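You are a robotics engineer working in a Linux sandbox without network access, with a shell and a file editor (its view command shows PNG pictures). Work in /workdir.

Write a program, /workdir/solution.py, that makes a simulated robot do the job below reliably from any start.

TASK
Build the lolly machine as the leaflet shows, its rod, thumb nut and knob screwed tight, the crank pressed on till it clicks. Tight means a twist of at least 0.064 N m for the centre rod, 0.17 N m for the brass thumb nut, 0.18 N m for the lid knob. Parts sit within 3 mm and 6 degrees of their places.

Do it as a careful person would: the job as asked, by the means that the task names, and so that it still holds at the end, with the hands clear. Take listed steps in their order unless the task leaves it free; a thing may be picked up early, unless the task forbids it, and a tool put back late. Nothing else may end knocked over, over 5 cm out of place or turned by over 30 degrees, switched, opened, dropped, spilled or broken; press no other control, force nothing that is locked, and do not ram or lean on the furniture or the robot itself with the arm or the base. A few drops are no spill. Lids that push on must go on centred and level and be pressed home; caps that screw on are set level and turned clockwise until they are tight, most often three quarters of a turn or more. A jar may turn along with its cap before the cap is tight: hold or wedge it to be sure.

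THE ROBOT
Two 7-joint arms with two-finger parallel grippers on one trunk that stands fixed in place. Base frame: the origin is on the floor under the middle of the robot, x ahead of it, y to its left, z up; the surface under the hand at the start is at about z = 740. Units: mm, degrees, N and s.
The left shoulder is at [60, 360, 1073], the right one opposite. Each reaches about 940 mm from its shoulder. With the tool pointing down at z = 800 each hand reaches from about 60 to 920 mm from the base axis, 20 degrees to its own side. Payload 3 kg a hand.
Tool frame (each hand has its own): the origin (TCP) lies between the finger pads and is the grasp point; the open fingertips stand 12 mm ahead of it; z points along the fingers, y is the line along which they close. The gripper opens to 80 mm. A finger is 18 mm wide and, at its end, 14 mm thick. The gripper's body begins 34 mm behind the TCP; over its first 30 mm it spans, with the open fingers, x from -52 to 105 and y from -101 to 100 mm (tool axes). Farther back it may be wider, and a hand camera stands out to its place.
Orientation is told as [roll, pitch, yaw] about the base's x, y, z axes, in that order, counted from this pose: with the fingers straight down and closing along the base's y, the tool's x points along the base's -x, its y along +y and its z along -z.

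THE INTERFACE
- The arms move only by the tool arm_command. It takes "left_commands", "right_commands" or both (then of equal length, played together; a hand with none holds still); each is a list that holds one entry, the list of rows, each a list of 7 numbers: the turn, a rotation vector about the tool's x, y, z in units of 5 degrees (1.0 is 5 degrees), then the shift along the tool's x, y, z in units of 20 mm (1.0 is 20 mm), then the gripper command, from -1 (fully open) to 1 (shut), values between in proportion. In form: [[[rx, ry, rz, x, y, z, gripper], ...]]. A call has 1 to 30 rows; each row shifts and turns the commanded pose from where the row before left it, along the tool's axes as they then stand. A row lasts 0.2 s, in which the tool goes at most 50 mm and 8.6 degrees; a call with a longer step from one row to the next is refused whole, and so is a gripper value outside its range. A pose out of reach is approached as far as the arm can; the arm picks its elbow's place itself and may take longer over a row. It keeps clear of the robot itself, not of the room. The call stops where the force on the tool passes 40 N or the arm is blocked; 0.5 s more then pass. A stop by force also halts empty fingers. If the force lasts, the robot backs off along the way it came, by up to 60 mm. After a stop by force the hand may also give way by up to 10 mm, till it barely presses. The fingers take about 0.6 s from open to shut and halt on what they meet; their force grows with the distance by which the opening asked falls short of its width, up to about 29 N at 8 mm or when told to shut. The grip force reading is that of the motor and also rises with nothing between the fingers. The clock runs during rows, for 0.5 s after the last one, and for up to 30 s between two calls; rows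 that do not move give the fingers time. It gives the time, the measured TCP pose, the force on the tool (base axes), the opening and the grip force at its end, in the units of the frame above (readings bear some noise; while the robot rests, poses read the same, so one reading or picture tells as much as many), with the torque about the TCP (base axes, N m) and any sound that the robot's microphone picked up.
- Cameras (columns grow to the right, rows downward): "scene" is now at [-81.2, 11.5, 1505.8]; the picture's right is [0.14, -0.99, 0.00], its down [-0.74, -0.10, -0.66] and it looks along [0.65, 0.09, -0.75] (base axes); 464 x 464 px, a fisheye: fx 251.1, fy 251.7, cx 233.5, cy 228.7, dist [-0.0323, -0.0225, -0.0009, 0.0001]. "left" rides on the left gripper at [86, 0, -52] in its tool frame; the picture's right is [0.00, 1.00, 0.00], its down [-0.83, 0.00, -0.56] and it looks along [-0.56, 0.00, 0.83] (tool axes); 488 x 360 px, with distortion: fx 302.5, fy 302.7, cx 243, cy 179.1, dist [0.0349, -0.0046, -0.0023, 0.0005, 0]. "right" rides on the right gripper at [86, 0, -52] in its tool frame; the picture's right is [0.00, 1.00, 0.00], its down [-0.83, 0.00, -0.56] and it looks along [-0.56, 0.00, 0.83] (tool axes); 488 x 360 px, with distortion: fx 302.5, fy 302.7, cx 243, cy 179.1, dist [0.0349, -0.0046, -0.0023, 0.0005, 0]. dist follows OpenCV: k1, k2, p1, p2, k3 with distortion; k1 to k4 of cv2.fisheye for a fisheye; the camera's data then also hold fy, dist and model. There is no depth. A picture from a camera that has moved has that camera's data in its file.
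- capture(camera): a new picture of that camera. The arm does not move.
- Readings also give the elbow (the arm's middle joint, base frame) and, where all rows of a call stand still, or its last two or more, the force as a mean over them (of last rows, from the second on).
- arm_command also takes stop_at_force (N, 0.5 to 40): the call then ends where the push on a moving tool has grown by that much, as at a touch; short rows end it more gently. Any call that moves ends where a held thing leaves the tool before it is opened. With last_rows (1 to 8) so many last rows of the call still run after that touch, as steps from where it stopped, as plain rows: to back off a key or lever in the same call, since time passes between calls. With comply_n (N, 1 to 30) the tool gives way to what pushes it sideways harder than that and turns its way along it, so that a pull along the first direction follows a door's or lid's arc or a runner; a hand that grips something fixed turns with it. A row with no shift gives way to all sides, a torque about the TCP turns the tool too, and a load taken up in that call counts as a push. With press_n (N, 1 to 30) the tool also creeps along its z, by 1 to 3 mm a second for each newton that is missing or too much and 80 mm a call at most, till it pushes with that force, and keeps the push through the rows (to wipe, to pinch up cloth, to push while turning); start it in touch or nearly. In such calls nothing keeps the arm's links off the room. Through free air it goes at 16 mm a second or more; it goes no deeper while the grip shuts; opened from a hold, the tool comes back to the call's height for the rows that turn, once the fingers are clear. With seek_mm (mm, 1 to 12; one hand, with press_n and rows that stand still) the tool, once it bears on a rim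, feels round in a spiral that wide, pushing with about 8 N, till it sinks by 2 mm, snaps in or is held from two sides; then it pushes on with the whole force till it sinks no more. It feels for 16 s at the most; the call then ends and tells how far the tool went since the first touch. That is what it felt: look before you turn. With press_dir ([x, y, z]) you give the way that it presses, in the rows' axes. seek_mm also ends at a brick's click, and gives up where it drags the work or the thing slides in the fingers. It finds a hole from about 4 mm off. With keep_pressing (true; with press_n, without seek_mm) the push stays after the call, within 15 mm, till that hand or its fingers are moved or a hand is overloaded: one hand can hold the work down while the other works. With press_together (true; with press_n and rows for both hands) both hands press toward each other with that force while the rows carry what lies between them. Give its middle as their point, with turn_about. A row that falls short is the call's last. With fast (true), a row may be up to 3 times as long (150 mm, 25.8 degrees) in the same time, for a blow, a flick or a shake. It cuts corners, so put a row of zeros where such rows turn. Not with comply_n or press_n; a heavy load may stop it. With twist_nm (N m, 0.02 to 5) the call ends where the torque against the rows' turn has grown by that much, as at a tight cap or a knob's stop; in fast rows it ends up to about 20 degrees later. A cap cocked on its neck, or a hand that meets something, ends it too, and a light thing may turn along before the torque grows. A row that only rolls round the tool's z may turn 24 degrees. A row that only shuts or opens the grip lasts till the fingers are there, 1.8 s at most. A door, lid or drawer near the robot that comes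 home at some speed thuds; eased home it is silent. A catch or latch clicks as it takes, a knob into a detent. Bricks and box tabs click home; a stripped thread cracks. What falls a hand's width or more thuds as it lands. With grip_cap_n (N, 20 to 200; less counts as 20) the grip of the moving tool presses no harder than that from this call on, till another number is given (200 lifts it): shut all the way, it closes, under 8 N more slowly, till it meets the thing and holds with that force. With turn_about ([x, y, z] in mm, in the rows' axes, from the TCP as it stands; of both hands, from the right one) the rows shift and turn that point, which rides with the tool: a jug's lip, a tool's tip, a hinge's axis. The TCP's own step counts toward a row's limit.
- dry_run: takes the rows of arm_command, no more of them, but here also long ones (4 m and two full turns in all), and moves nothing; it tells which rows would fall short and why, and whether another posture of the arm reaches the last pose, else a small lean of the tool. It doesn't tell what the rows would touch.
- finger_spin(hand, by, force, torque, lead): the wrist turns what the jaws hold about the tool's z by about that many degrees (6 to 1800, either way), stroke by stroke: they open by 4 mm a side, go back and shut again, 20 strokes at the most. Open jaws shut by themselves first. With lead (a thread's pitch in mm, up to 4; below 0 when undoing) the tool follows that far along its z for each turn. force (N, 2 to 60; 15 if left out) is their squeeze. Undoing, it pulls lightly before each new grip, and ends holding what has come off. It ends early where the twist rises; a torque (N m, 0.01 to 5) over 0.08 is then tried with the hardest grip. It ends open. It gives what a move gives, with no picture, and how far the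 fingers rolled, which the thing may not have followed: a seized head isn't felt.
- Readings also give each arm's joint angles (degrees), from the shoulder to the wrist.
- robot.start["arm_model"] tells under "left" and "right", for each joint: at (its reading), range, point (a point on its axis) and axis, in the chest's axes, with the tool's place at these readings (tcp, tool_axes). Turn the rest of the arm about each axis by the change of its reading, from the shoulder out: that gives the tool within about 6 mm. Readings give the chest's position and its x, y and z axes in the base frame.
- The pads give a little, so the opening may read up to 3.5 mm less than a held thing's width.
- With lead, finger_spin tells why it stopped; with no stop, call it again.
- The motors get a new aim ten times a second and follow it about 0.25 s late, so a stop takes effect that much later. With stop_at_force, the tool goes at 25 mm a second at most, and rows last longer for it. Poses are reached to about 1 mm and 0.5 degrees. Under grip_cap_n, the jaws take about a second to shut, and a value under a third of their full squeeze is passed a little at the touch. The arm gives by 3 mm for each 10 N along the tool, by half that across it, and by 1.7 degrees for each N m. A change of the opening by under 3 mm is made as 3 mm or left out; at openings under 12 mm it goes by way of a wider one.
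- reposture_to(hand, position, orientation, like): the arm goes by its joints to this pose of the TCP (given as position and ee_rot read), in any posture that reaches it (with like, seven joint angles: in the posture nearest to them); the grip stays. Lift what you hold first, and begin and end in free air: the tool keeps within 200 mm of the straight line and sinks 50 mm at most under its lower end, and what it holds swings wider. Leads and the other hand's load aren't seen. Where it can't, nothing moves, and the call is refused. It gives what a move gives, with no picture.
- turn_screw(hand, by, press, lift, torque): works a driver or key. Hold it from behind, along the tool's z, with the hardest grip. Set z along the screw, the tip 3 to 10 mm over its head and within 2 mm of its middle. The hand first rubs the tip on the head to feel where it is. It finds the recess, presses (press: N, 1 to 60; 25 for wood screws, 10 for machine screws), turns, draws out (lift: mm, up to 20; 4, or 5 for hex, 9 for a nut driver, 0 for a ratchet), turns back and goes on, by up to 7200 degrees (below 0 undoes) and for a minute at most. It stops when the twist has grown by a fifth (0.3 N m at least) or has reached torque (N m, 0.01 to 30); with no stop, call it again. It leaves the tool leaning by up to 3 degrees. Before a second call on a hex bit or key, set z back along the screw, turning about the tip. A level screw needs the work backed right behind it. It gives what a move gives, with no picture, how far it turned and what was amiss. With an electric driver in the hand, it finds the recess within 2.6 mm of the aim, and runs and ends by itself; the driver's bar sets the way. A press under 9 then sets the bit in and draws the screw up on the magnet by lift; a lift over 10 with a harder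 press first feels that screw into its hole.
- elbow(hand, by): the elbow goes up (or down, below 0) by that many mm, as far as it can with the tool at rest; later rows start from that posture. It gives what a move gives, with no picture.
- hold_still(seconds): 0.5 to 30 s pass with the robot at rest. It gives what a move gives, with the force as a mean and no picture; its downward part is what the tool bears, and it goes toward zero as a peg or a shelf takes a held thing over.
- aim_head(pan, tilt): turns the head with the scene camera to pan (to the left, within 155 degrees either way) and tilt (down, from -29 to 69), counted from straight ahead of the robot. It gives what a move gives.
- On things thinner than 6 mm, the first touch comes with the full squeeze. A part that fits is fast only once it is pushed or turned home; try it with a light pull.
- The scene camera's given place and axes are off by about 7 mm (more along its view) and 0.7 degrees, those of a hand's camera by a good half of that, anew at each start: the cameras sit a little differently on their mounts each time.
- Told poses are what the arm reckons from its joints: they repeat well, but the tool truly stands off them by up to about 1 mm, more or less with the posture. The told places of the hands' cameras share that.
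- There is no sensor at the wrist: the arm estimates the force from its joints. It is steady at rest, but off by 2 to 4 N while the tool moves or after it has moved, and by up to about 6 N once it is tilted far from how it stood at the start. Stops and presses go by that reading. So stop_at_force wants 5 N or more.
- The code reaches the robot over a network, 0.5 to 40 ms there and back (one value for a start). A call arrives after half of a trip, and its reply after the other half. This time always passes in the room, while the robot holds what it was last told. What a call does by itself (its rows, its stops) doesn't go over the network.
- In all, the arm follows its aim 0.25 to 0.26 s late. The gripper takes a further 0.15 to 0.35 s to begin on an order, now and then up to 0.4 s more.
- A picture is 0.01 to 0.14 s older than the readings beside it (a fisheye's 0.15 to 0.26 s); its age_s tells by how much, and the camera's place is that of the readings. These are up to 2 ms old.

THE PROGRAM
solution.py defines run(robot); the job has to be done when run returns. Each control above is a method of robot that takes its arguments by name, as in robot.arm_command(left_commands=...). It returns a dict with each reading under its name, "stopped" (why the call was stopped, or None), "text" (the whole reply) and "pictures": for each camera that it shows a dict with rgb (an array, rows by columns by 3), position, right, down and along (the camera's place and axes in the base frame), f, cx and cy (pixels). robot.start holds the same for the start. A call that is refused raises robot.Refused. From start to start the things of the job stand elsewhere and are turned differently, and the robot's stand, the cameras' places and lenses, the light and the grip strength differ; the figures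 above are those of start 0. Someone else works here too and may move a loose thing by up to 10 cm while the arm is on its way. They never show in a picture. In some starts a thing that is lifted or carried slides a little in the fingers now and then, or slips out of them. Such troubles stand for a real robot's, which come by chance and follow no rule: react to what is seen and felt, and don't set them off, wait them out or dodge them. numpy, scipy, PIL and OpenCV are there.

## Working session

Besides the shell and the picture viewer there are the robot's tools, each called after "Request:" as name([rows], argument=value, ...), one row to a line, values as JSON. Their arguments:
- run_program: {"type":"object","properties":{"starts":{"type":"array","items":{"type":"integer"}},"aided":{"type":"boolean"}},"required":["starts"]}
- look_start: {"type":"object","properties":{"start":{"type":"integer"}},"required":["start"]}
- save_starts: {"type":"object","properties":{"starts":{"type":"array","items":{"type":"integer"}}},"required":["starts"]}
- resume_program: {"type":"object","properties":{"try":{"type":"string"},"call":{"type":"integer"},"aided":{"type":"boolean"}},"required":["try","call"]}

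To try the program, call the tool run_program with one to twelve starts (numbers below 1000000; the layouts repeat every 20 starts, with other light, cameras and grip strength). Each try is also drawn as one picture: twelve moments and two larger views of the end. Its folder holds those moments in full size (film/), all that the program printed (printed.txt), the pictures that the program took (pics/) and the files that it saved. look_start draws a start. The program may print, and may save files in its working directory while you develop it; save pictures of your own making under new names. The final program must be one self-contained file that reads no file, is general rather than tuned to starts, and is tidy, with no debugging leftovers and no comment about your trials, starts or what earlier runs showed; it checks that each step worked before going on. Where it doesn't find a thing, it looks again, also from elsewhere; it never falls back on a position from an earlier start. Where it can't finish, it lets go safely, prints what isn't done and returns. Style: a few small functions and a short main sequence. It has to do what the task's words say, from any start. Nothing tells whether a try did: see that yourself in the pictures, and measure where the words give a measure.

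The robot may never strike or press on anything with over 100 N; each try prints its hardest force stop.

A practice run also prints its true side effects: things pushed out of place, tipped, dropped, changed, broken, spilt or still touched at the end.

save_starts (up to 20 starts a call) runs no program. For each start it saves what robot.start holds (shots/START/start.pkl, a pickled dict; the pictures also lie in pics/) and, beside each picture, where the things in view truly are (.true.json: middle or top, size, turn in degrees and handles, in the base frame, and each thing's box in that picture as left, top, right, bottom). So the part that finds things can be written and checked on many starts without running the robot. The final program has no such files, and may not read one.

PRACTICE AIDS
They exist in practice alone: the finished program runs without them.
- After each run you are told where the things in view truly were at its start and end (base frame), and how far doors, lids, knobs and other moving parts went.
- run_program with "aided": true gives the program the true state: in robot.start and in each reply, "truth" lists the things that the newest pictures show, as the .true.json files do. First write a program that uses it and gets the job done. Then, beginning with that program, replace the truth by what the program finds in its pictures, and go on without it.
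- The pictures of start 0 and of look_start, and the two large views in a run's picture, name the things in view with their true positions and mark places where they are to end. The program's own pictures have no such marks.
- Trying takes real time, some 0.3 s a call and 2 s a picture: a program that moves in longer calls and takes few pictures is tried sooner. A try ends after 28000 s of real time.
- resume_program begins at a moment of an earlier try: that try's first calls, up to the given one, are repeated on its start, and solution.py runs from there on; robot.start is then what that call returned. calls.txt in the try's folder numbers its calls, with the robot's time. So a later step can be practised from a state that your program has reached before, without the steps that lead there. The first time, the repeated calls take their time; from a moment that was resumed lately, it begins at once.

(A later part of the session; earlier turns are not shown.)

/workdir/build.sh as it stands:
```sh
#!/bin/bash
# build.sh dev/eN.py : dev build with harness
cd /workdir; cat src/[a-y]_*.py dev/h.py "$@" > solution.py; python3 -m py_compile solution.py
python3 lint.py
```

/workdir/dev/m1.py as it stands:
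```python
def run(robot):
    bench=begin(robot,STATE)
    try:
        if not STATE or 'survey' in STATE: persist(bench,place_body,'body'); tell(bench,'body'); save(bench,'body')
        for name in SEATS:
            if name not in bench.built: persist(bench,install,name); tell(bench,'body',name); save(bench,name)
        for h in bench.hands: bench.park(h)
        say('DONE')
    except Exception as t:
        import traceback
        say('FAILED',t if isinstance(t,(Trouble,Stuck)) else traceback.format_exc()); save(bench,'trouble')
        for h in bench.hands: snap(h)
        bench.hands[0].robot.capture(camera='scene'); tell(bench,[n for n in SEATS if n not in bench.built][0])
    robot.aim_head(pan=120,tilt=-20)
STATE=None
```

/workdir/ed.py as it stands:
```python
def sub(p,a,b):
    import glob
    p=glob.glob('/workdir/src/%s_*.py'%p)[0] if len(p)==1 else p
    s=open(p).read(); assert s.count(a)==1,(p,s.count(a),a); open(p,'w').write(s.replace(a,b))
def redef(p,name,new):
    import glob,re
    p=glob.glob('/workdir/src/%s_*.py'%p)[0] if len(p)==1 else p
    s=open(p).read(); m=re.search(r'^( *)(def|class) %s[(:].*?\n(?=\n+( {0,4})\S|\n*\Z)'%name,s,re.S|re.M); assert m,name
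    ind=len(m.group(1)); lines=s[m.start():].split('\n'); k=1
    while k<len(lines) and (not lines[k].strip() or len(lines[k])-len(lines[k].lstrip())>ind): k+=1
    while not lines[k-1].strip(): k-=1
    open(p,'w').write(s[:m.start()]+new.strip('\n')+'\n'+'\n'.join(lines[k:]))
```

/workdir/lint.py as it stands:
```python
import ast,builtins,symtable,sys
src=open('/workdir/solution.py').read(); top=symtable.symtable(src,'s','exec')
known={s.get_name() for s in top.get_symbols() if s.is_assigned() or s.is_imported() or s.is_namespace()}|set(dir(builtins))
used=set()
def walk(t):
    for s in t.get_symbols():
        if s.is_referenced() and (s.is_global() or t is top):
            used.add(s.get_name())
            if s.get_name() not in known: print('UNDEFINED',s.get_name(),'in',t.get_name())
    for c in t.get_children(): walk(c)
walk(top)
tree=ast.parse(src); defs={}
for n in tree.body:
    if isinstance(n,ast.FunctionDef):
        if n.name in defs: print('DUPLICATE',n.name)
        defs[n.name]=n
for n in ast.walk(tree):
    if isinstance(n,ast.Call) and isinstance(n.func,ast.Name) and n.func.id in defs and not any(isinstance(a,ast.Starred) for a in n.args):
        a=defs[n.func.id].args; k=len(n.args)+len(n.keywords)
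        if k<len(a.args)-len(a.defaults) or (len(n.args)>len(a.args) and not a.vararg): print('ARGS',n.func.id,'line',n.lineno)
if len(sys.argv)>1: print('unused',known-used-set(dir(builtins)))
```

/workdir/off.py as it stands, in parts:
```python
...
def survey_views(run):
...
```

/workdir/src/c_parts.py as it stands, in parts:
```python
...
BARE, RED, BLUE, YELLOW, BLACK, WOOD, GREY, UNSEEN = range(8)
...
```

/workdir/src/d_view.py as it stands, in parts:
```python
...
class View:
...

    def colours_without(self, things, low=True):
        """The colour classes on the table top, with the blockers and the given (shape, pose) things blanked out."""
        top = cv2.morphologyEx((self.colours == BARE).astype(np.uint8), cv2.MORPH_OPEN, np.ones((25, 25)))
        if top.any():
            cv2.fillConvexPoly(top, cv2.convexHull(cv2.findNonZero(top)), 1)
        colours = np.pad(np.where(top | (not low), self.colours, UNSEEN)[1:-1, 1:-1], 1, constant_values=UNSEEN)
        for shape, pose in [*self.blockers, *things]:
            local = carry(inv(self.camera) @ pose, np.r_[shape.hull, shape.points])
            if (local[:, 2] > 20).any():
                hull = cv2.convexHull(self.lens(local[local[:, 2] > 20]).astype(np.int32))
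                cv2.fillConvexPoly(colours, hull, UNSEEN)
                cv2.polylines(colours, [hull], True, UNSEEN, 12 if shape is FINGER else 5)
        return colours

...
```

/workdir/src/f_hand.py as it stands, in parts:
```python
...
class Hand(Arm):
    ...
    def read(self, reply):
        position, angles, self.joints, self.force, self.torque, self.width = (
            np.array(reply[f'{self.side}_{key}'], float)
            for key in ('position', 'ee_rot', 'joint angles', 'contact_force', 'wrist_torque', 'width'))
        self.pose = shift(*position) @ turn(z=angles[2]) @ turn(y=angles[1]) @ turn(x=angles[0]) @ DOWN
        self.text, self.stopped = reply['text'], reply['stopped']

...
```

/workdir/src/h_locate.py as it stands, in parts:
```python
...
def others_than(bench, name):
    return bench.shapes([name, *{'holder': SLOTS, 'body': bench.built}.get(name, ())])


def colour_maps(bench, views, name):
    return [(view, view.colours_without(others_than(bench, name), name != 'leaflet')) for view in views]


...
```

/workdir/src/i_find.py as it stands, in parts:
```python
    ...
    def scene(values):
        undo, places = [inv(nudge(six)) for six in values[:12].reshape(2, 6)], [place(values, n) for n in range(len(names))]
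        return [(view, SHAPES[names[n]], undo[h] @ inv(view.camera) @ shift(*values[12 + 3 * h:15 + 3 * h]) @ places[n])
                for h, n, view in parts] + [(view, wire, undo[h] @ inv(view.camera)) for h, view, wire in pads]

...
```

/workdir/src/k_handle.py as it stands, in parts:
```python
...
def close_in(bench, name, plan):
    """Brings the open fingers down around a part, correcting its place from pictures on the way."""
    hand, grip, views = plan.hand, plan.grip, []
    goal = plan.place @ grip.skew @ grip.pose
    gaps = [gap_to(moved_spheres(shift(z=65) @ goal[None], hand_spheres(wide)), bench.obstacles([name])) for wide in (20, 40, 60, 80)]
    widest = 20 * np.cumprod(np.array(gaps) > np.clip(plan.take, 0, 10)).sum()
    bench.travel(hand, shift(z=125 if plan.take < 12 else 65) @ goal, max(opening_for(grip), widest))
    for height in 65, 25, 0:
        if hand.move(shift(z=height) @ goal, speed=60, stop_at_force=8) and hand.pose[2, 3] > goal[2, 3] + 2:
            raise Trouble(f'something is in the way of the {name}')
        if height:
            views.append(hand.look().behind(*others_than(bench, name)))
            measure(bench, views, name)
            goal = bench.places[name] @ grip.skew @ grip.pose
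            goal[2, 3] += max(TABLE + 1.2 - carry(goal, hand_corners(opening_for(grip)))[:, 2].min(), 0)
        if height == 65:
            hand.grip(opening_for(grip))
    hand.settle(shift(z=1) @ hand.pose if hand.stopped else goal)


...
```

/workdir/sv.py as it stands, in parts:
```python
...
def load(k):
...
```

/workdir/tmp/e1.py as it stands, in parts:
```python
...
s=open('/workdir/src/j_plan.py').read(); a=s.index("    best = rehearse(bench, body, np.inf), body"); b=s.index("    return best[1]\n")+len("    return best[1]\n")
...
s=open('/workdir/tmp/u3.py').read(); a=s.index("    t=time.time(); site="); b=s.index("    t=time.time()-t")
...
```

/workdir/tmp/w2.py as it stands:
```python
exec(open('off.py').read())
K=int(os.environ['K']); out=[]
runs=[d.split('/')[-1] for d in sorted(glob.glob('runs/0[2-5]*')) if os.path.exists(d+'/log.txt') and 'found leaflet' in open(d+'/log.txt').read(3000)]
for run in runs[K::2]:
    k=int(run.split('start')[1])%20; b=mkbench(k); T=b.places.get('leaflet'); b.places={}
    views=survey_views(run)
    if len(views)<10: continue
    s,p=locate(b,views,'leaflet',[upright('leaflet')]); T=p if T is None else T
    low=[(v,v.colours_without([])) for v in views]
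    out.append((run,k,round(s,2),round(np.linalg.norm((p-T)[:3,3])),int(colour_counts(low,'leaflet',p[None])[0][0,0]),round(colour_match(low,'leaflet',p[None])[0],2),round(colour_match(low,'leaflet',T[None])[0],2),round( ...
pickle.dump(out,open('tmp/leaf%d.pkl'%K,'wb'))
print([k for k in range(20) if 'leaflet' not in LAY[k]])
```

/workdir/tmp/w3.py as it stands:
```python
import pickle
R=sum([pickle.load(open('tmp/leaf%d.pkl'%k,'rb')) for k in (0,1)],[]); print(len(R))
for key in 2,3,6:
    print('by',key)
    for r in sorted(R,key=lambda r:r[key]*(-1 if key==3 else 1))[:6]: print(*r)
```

```bash
cd /workdir && cat > tmp/e.py <<'E'
exec(open('ed.py').read())
sub('d',"def colours_without(self, things, low=True):","def colours_without(self, things):")
sub('d',"np.where(top | (not low), self.colours, UNSEEN)","np.where(top, self.colours, UNSEEN)")
sub('h',"others_than(bench, name), name != 'leaflet'))","others_than(bench, name)))")
E
python3 tmp/e.py; time (K=0 OMP_NUM_THREADS=1 python3 - < tmp/w2.py &  K=1 OMP_NUM_THREADS=1 python3 - < tmp/w2.py ; wait); python3 tmp/w3.py; grep leaflet runs/047_start185/log.txt | cut -c1-150
```

```text
[8]
[8]
92
by 2
047_start185 5 0.54 9 66 0.13 0.21 0.21 [912. 216.] -88
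050_start212 12 0.89 7 75 0.34 0.34 0.34 [905. 339.] -81
039_start126 6 0.9 1 142 0.56 0.55 0.55 [826. 313.] -79
046_start166 6 0.9 4 149 0.54 0.53 0.53 [829. 313.] -79
034_start106 6 0.92 6 142 0.57 0.57 0.57 [830. 310.] -79
039_start122 2 0.94 4 80 0.48 0.54 0.54 [981. 119.] -78
by 3
043_start140 0 1.09 13 119 0.55 0.56 0.56 [910. 299.] -87
032_start100 0 1.01 12 116 0.58 0.57 0.57 [905. 295.] -89
034_start100 0 1.02 12 117 0.59 0.56 0.56 [905. 295.] -89
043_start144 4 1.03 12 97 0.5 0.52 0.52 [976.  -6.] -96
043_start150 10 1.06 12 102 0.56 0.52 0.52 [893. 463.] -89
033_start100 0 1.01 12 117 0.59 0.55 0.55 [905. 295.] -89
by 6
047_start185 5 0.54 9 66 0.13 0.21 0.21 [912. 216.] -88
050_start212 12 0.89 7 75 0.34 0.34 0.34 [905. 339.] -81
050_start202 2 1.02 9 91 0.51 0.46 0.46 [991. 119.] -77
042_start130 10 1.0 7 101 0.55 0.47 0.47 [888. 470.] -89
042_start135 15 1.16 7 113 0.61 0.48 0.48 [911. 128.] -105
046_start164 4 1.05 8 97 0.52 0.48 0.48 [974.   8.] -96
[44 42s] found leaflet  0.59
[50 74s] search leaflet d001 1.15
[62 95s] closer leaflet d002 0.52 0.14 [0. 0. 1.] [904.06 213.4  872.53]
[62 95s] closer leaflet d003 0.52 0.14 [0. 0. 1.] [904.06 213.4  872.53]
real	3m19.595s
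user	6m0.680s
sys	0m32.438s
```

```bash
cd /workdir && ls runs/004_start0/*.pkl | xargs -n1 basename | tr '\n' ' ' | cut -c1-900; ls pics | head -20 | tr '\n' ' '; python3 -c "
import json
for t in json.load(open([f for f in __import__('glob').glob('shots/0/pics/*scene.true.json')][0])):
    if any(k in t['name'] for k in ('bowl','rotor','guard')): print(t)
" 2>&1 | cut -c1-400; ls runs/00[1-3]*/ | head -40 | tr '\n' ' '
```

```text
body_15_32.pkl body_25_122.pkl body_30_32.pkl body_45_-10.pkl body_45_75.pkl body_60_32.pkl body_90_32.pkl bowl_35_-60.pkl bowl_50_0.pkl bowl_90_0.pkl chute_35_-90.pkl chute_50_-60.pkl chute_60_-140.pkl chute_90_0.pkl coin_30_0.pkl coin_45_-90.pkl coin_55_0.pkl coin_90_0.pkl crank_35_80.pkl crank_50_50.pkl crank_90_0.pkl dish_35_-60.pkl dish_50_0.pkl dish_90_0.pkl globe_25_0.pkl globe_50_0.pkl globe_90_0.pkl guard_35_-90.pkl guard_50_-60.pkl guard_90_0.pkl knob_35_30.pkl knob_50_0.pkl knob_90_0.pkl lid_35_60.pkl lid_50_0.pkl lid_90_0.pkl nut_35_80.pkl nut_50_0.pkl nut_90_0.pkl plate_35_60.pkl plate_50_0.pkl plate_90_0.pkl rod_10_0.pkl rodlow_20_-10.pkl rotor_35_80.pkl rotor_50_0.pkl rotor_90_0.pkl seat_35_60.pkl seat_50_0.pkl seat_90_0.pkl 
Traceback (most recent call last):
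  File "<string>", line 4, in <module>
    if any(k in t['name'] for k in ('bowl','rotor','guard')): print(t)
       ~~~^^^^^^^^^^^^^^^^^^^^^^^^^^^^^^^^^^^^^^^^^^^^^^^^^^
  File "<string>", line 4, in <genexpr>
    if any(k in t['name'] for k in ('bowl','rotor','guard')): print(t)
                ~^^^^^^^^
TypeError: string indices must be integers, not 'str'
runs/002_start1/: pics  runs/003_start16/: all.pkl all.png calls.txt film.png l00.pkl l00.png l01.pkl l01.png l02.pkl l02.png l03.pkl l03.png l10.pkl l10.png l11.pkl l11.png l12.pkl l12.png l13.pkl l13.png l20.pkl l20.png l21.pkl l21.png l22.pkl l22.png l23.pkl l23.png printed.txt solution.py 
```

```bash
cd /workdir && python3 - <<'E'
import json,glob,pickle,cv2,numpy as np
d=json.load(open(glob.glob('shots/0/pics/*scene.true.json')[0]))
for k,v in d.items():
    if isinstance(v,list):
        for t in v:
            if any(x in str(t)[:60] for x in ('bowl','rotor','guard')): print(str(t)[:330])
    else: print(k,str(v)[:300])
ims=[]
for n in 'bowl rotor guard plate body seat'.split():
    p=pickle.load(open('runs/004_start0/%s_90_0.pkl'%n,'rb'))
    while not (isinstance(p,dict) and 'rgb' in p): p=p[0] if not isinstance(p,dict) else [v for v in p.values() if isinstance(v,dict)][0]
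    ims.append(p['rgb'][60:300,124:364,::-1])
a=cv2.imread('runs/003_start16/all.png'); print(a.shape)
a=cv2.resize(a,(1440,a.shape[0]*1440//a.shape[1]),interpolation=cv2.INTER_AREA)
cv2.imwrite('tmp/m.png',np.vstack([np.hstack(ims),a]))
E
```

```text
time_s 0.0
{'name': 'feed bowl', 'centre': [622.0, 395.0, 757.0], 'size': [65.0, 65.0, 33.0], 'yaw': -34.0, 'tilt': 0, 'foot_top_z': [740.0, 773.0], 'box': [158, 205, 173, 221]}
{'name': 'portion rotor', 'centre': [748.0, -17.0, 750.0], 'size': [55.0, 55.0, 20.0], 'yaw': 176.0, 'tilt': 0, 'foot_top_z': [740.0, 760.0]}
{'name': 'rotor guard', 'centre': [701.0, 242.0, 749.0], 'size': [55.0, 55.0, 17.0], 'yaw': 65.0, 'tilt': 0, 'foot_top_z': [740.0, 757.0], 'box': [198, 201, 210, 210]}Traceback (most recent call last):
  File "<stdin>", line 10, in <module>
FileNotFoundError: [Errno 2] No such file or directory: 'runs/004_start0/body_90_0.pkl'
```

View /workdir/tmp/m.png

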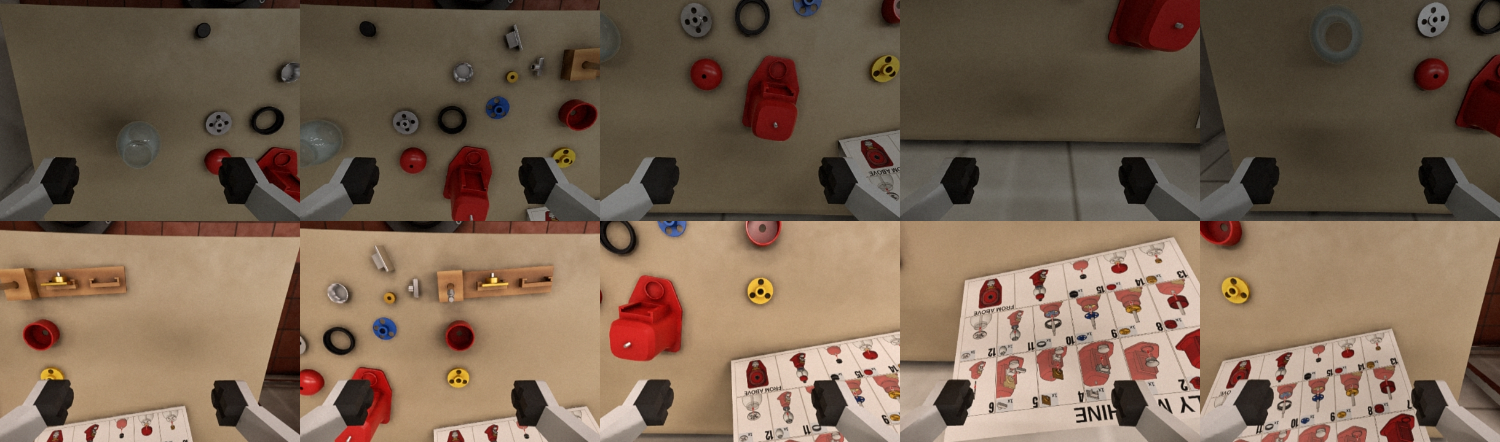

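```bash
cd /workdir && python3 - <<'E'
import json,glob,pickle,cv2,numpy as np
ims=[]
for n in 'bowl_90_0 rotor_90_0 rotor_50_0 guard_90_0 guard_50_0 plate_50_0'.split():
    p=pickle.load(open('runs/004_start0/%s.pkl'%n,'rb'))
    while not (isinstance(p,dict) and 'rgb' in p): p=p[0] if not isinstance(p,dict) else [v for v in p.values() if isinstance(v,dict)][0]
    ims.append(p['rgb'][60:300,124:364,::-1])
a=cv2.imread('runs/003_start16/all.png'); print(a.shape)
a=cv2.resize(a,(1440,a.shape[0]*1440//a.shape[1]),interpolation=cv2.INTER_AREA)
cv2.imwrite('tmp/m.png',np.vstack([np.hstack(ims),a]))
E
```

```text
Traceback (most recent call last):
  File "<stdin>", line 4, in <module>
FileNotFoundError: [Errno 2] No such file or directory: 'runs/004_start0/guard_50_0.pkl'
```

View /workdir/tmp/m.png

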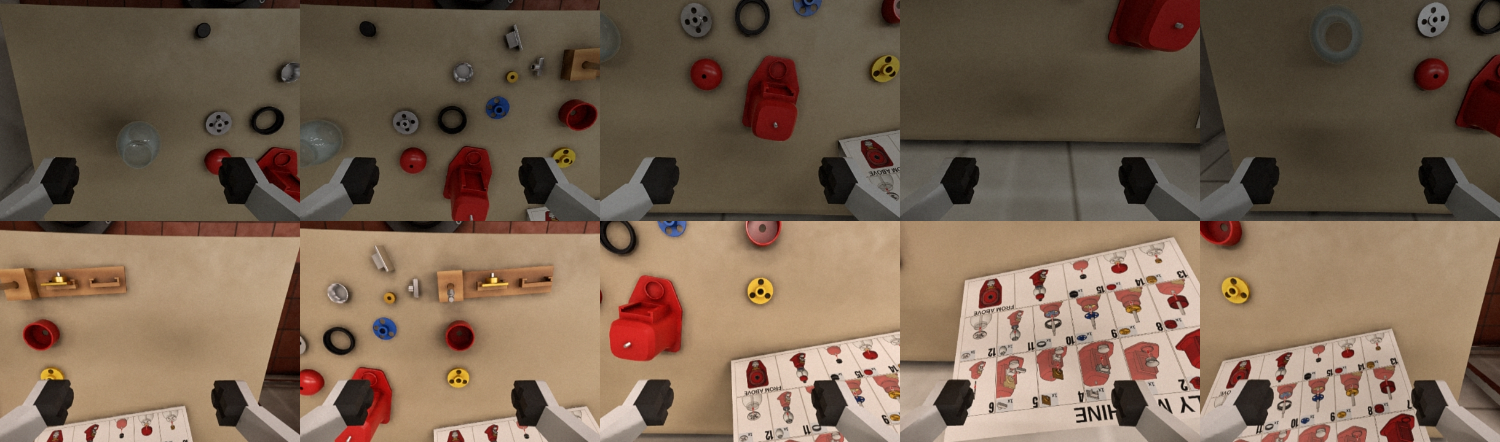

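```bash
cd /workdir && python3 - <<'E'
import json,glob,pickle,cv2,numpy as np
ims=[]
for n in 'bowl_90_0 rotor_90_0 rotor_50_0 guard_90_0 guard_50_-60 plate_50_0'.split():
    p=pickle.load(open('runs/004_start0/%s.pkl'%n,'rb'))
    while not (isinstance(p,dict) and 'rgb' in p): p=p[0] if not isinstance(p,dict) else [v for v in p.values() if isinstance(v,dict)][0]
    ims.append(p['rgb'][60:300,124:364,::-1])
a=cv2.imread('runs/003_start16/all.png'); print(a.shape)
a=cv2.resize(a,(1440,a.shape[0]*1440//a.shape[1]),interpolation=cv2.INTER_AREA)
cv2.imwrite('tmp/m.png',np.vstack([np.hstack(ims),a])); print('ok')
E
```

```text
(360, 488, 3)
ok
```

```bash
cd /workdir && python3 - <<'E'
import cv2,numpy as np
top=cv2.imread('tmp/m.png')[:240]
L=[cv2.resize(cv2.imread('runs/003_start16/l%s.png'%k),(480,354)) for k in ('10','11','12','20','22','23')]
cv2.imwrite('tmp/m.png',np.vstack([top,np.hstack(L[:3]),np.hstack(L[3:])]))
E
```

```text
(no output)
```

View /workdir/tmp/m.png

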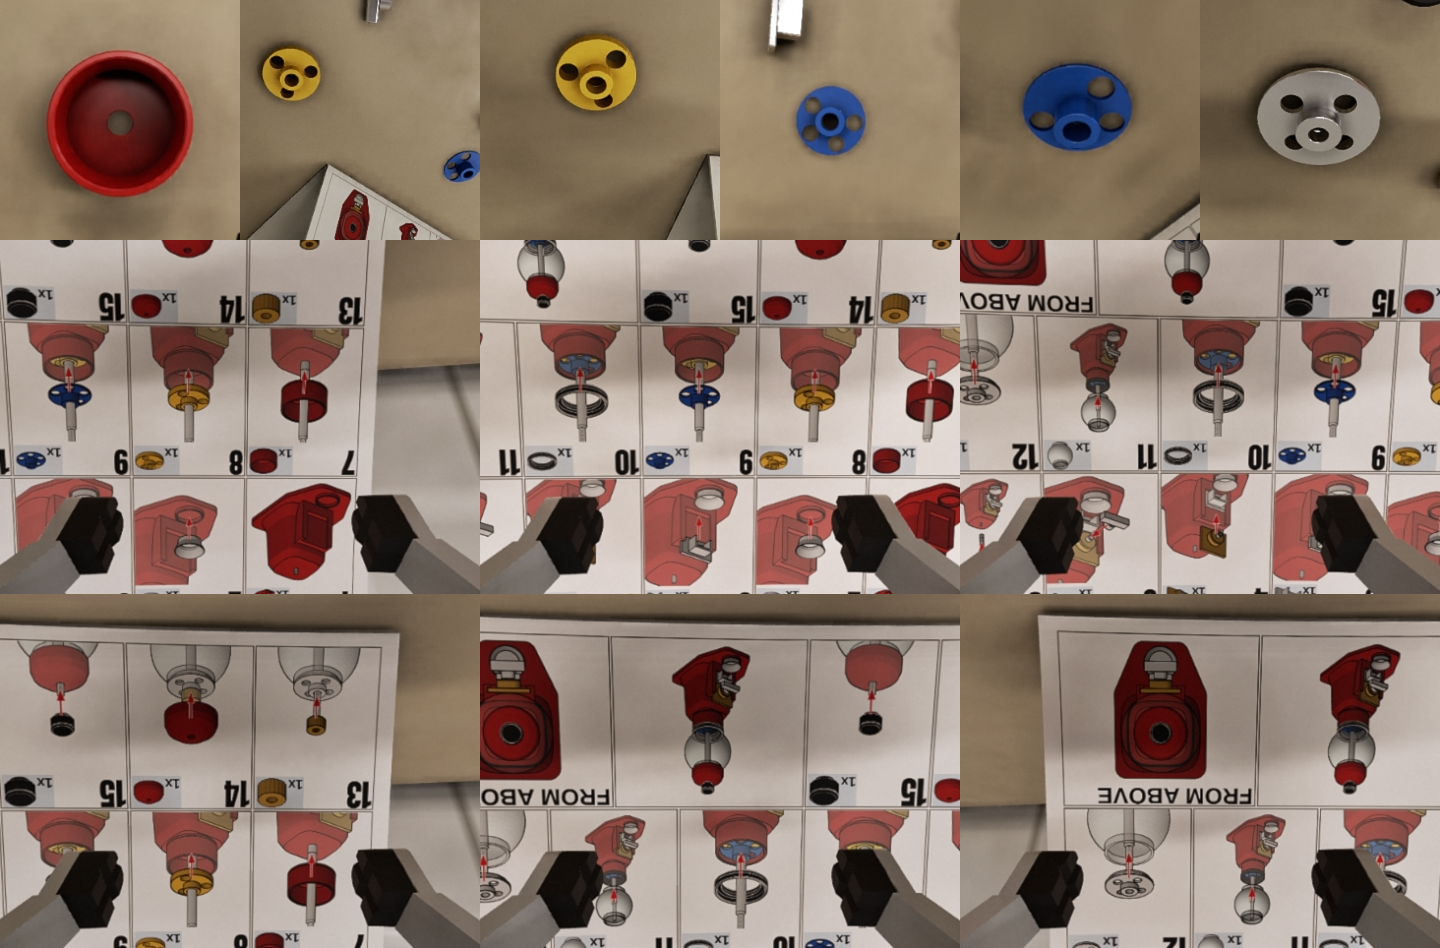

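```bash
cd /workdir
./build.sh dev/m1.py
```

```text
(no output)
```

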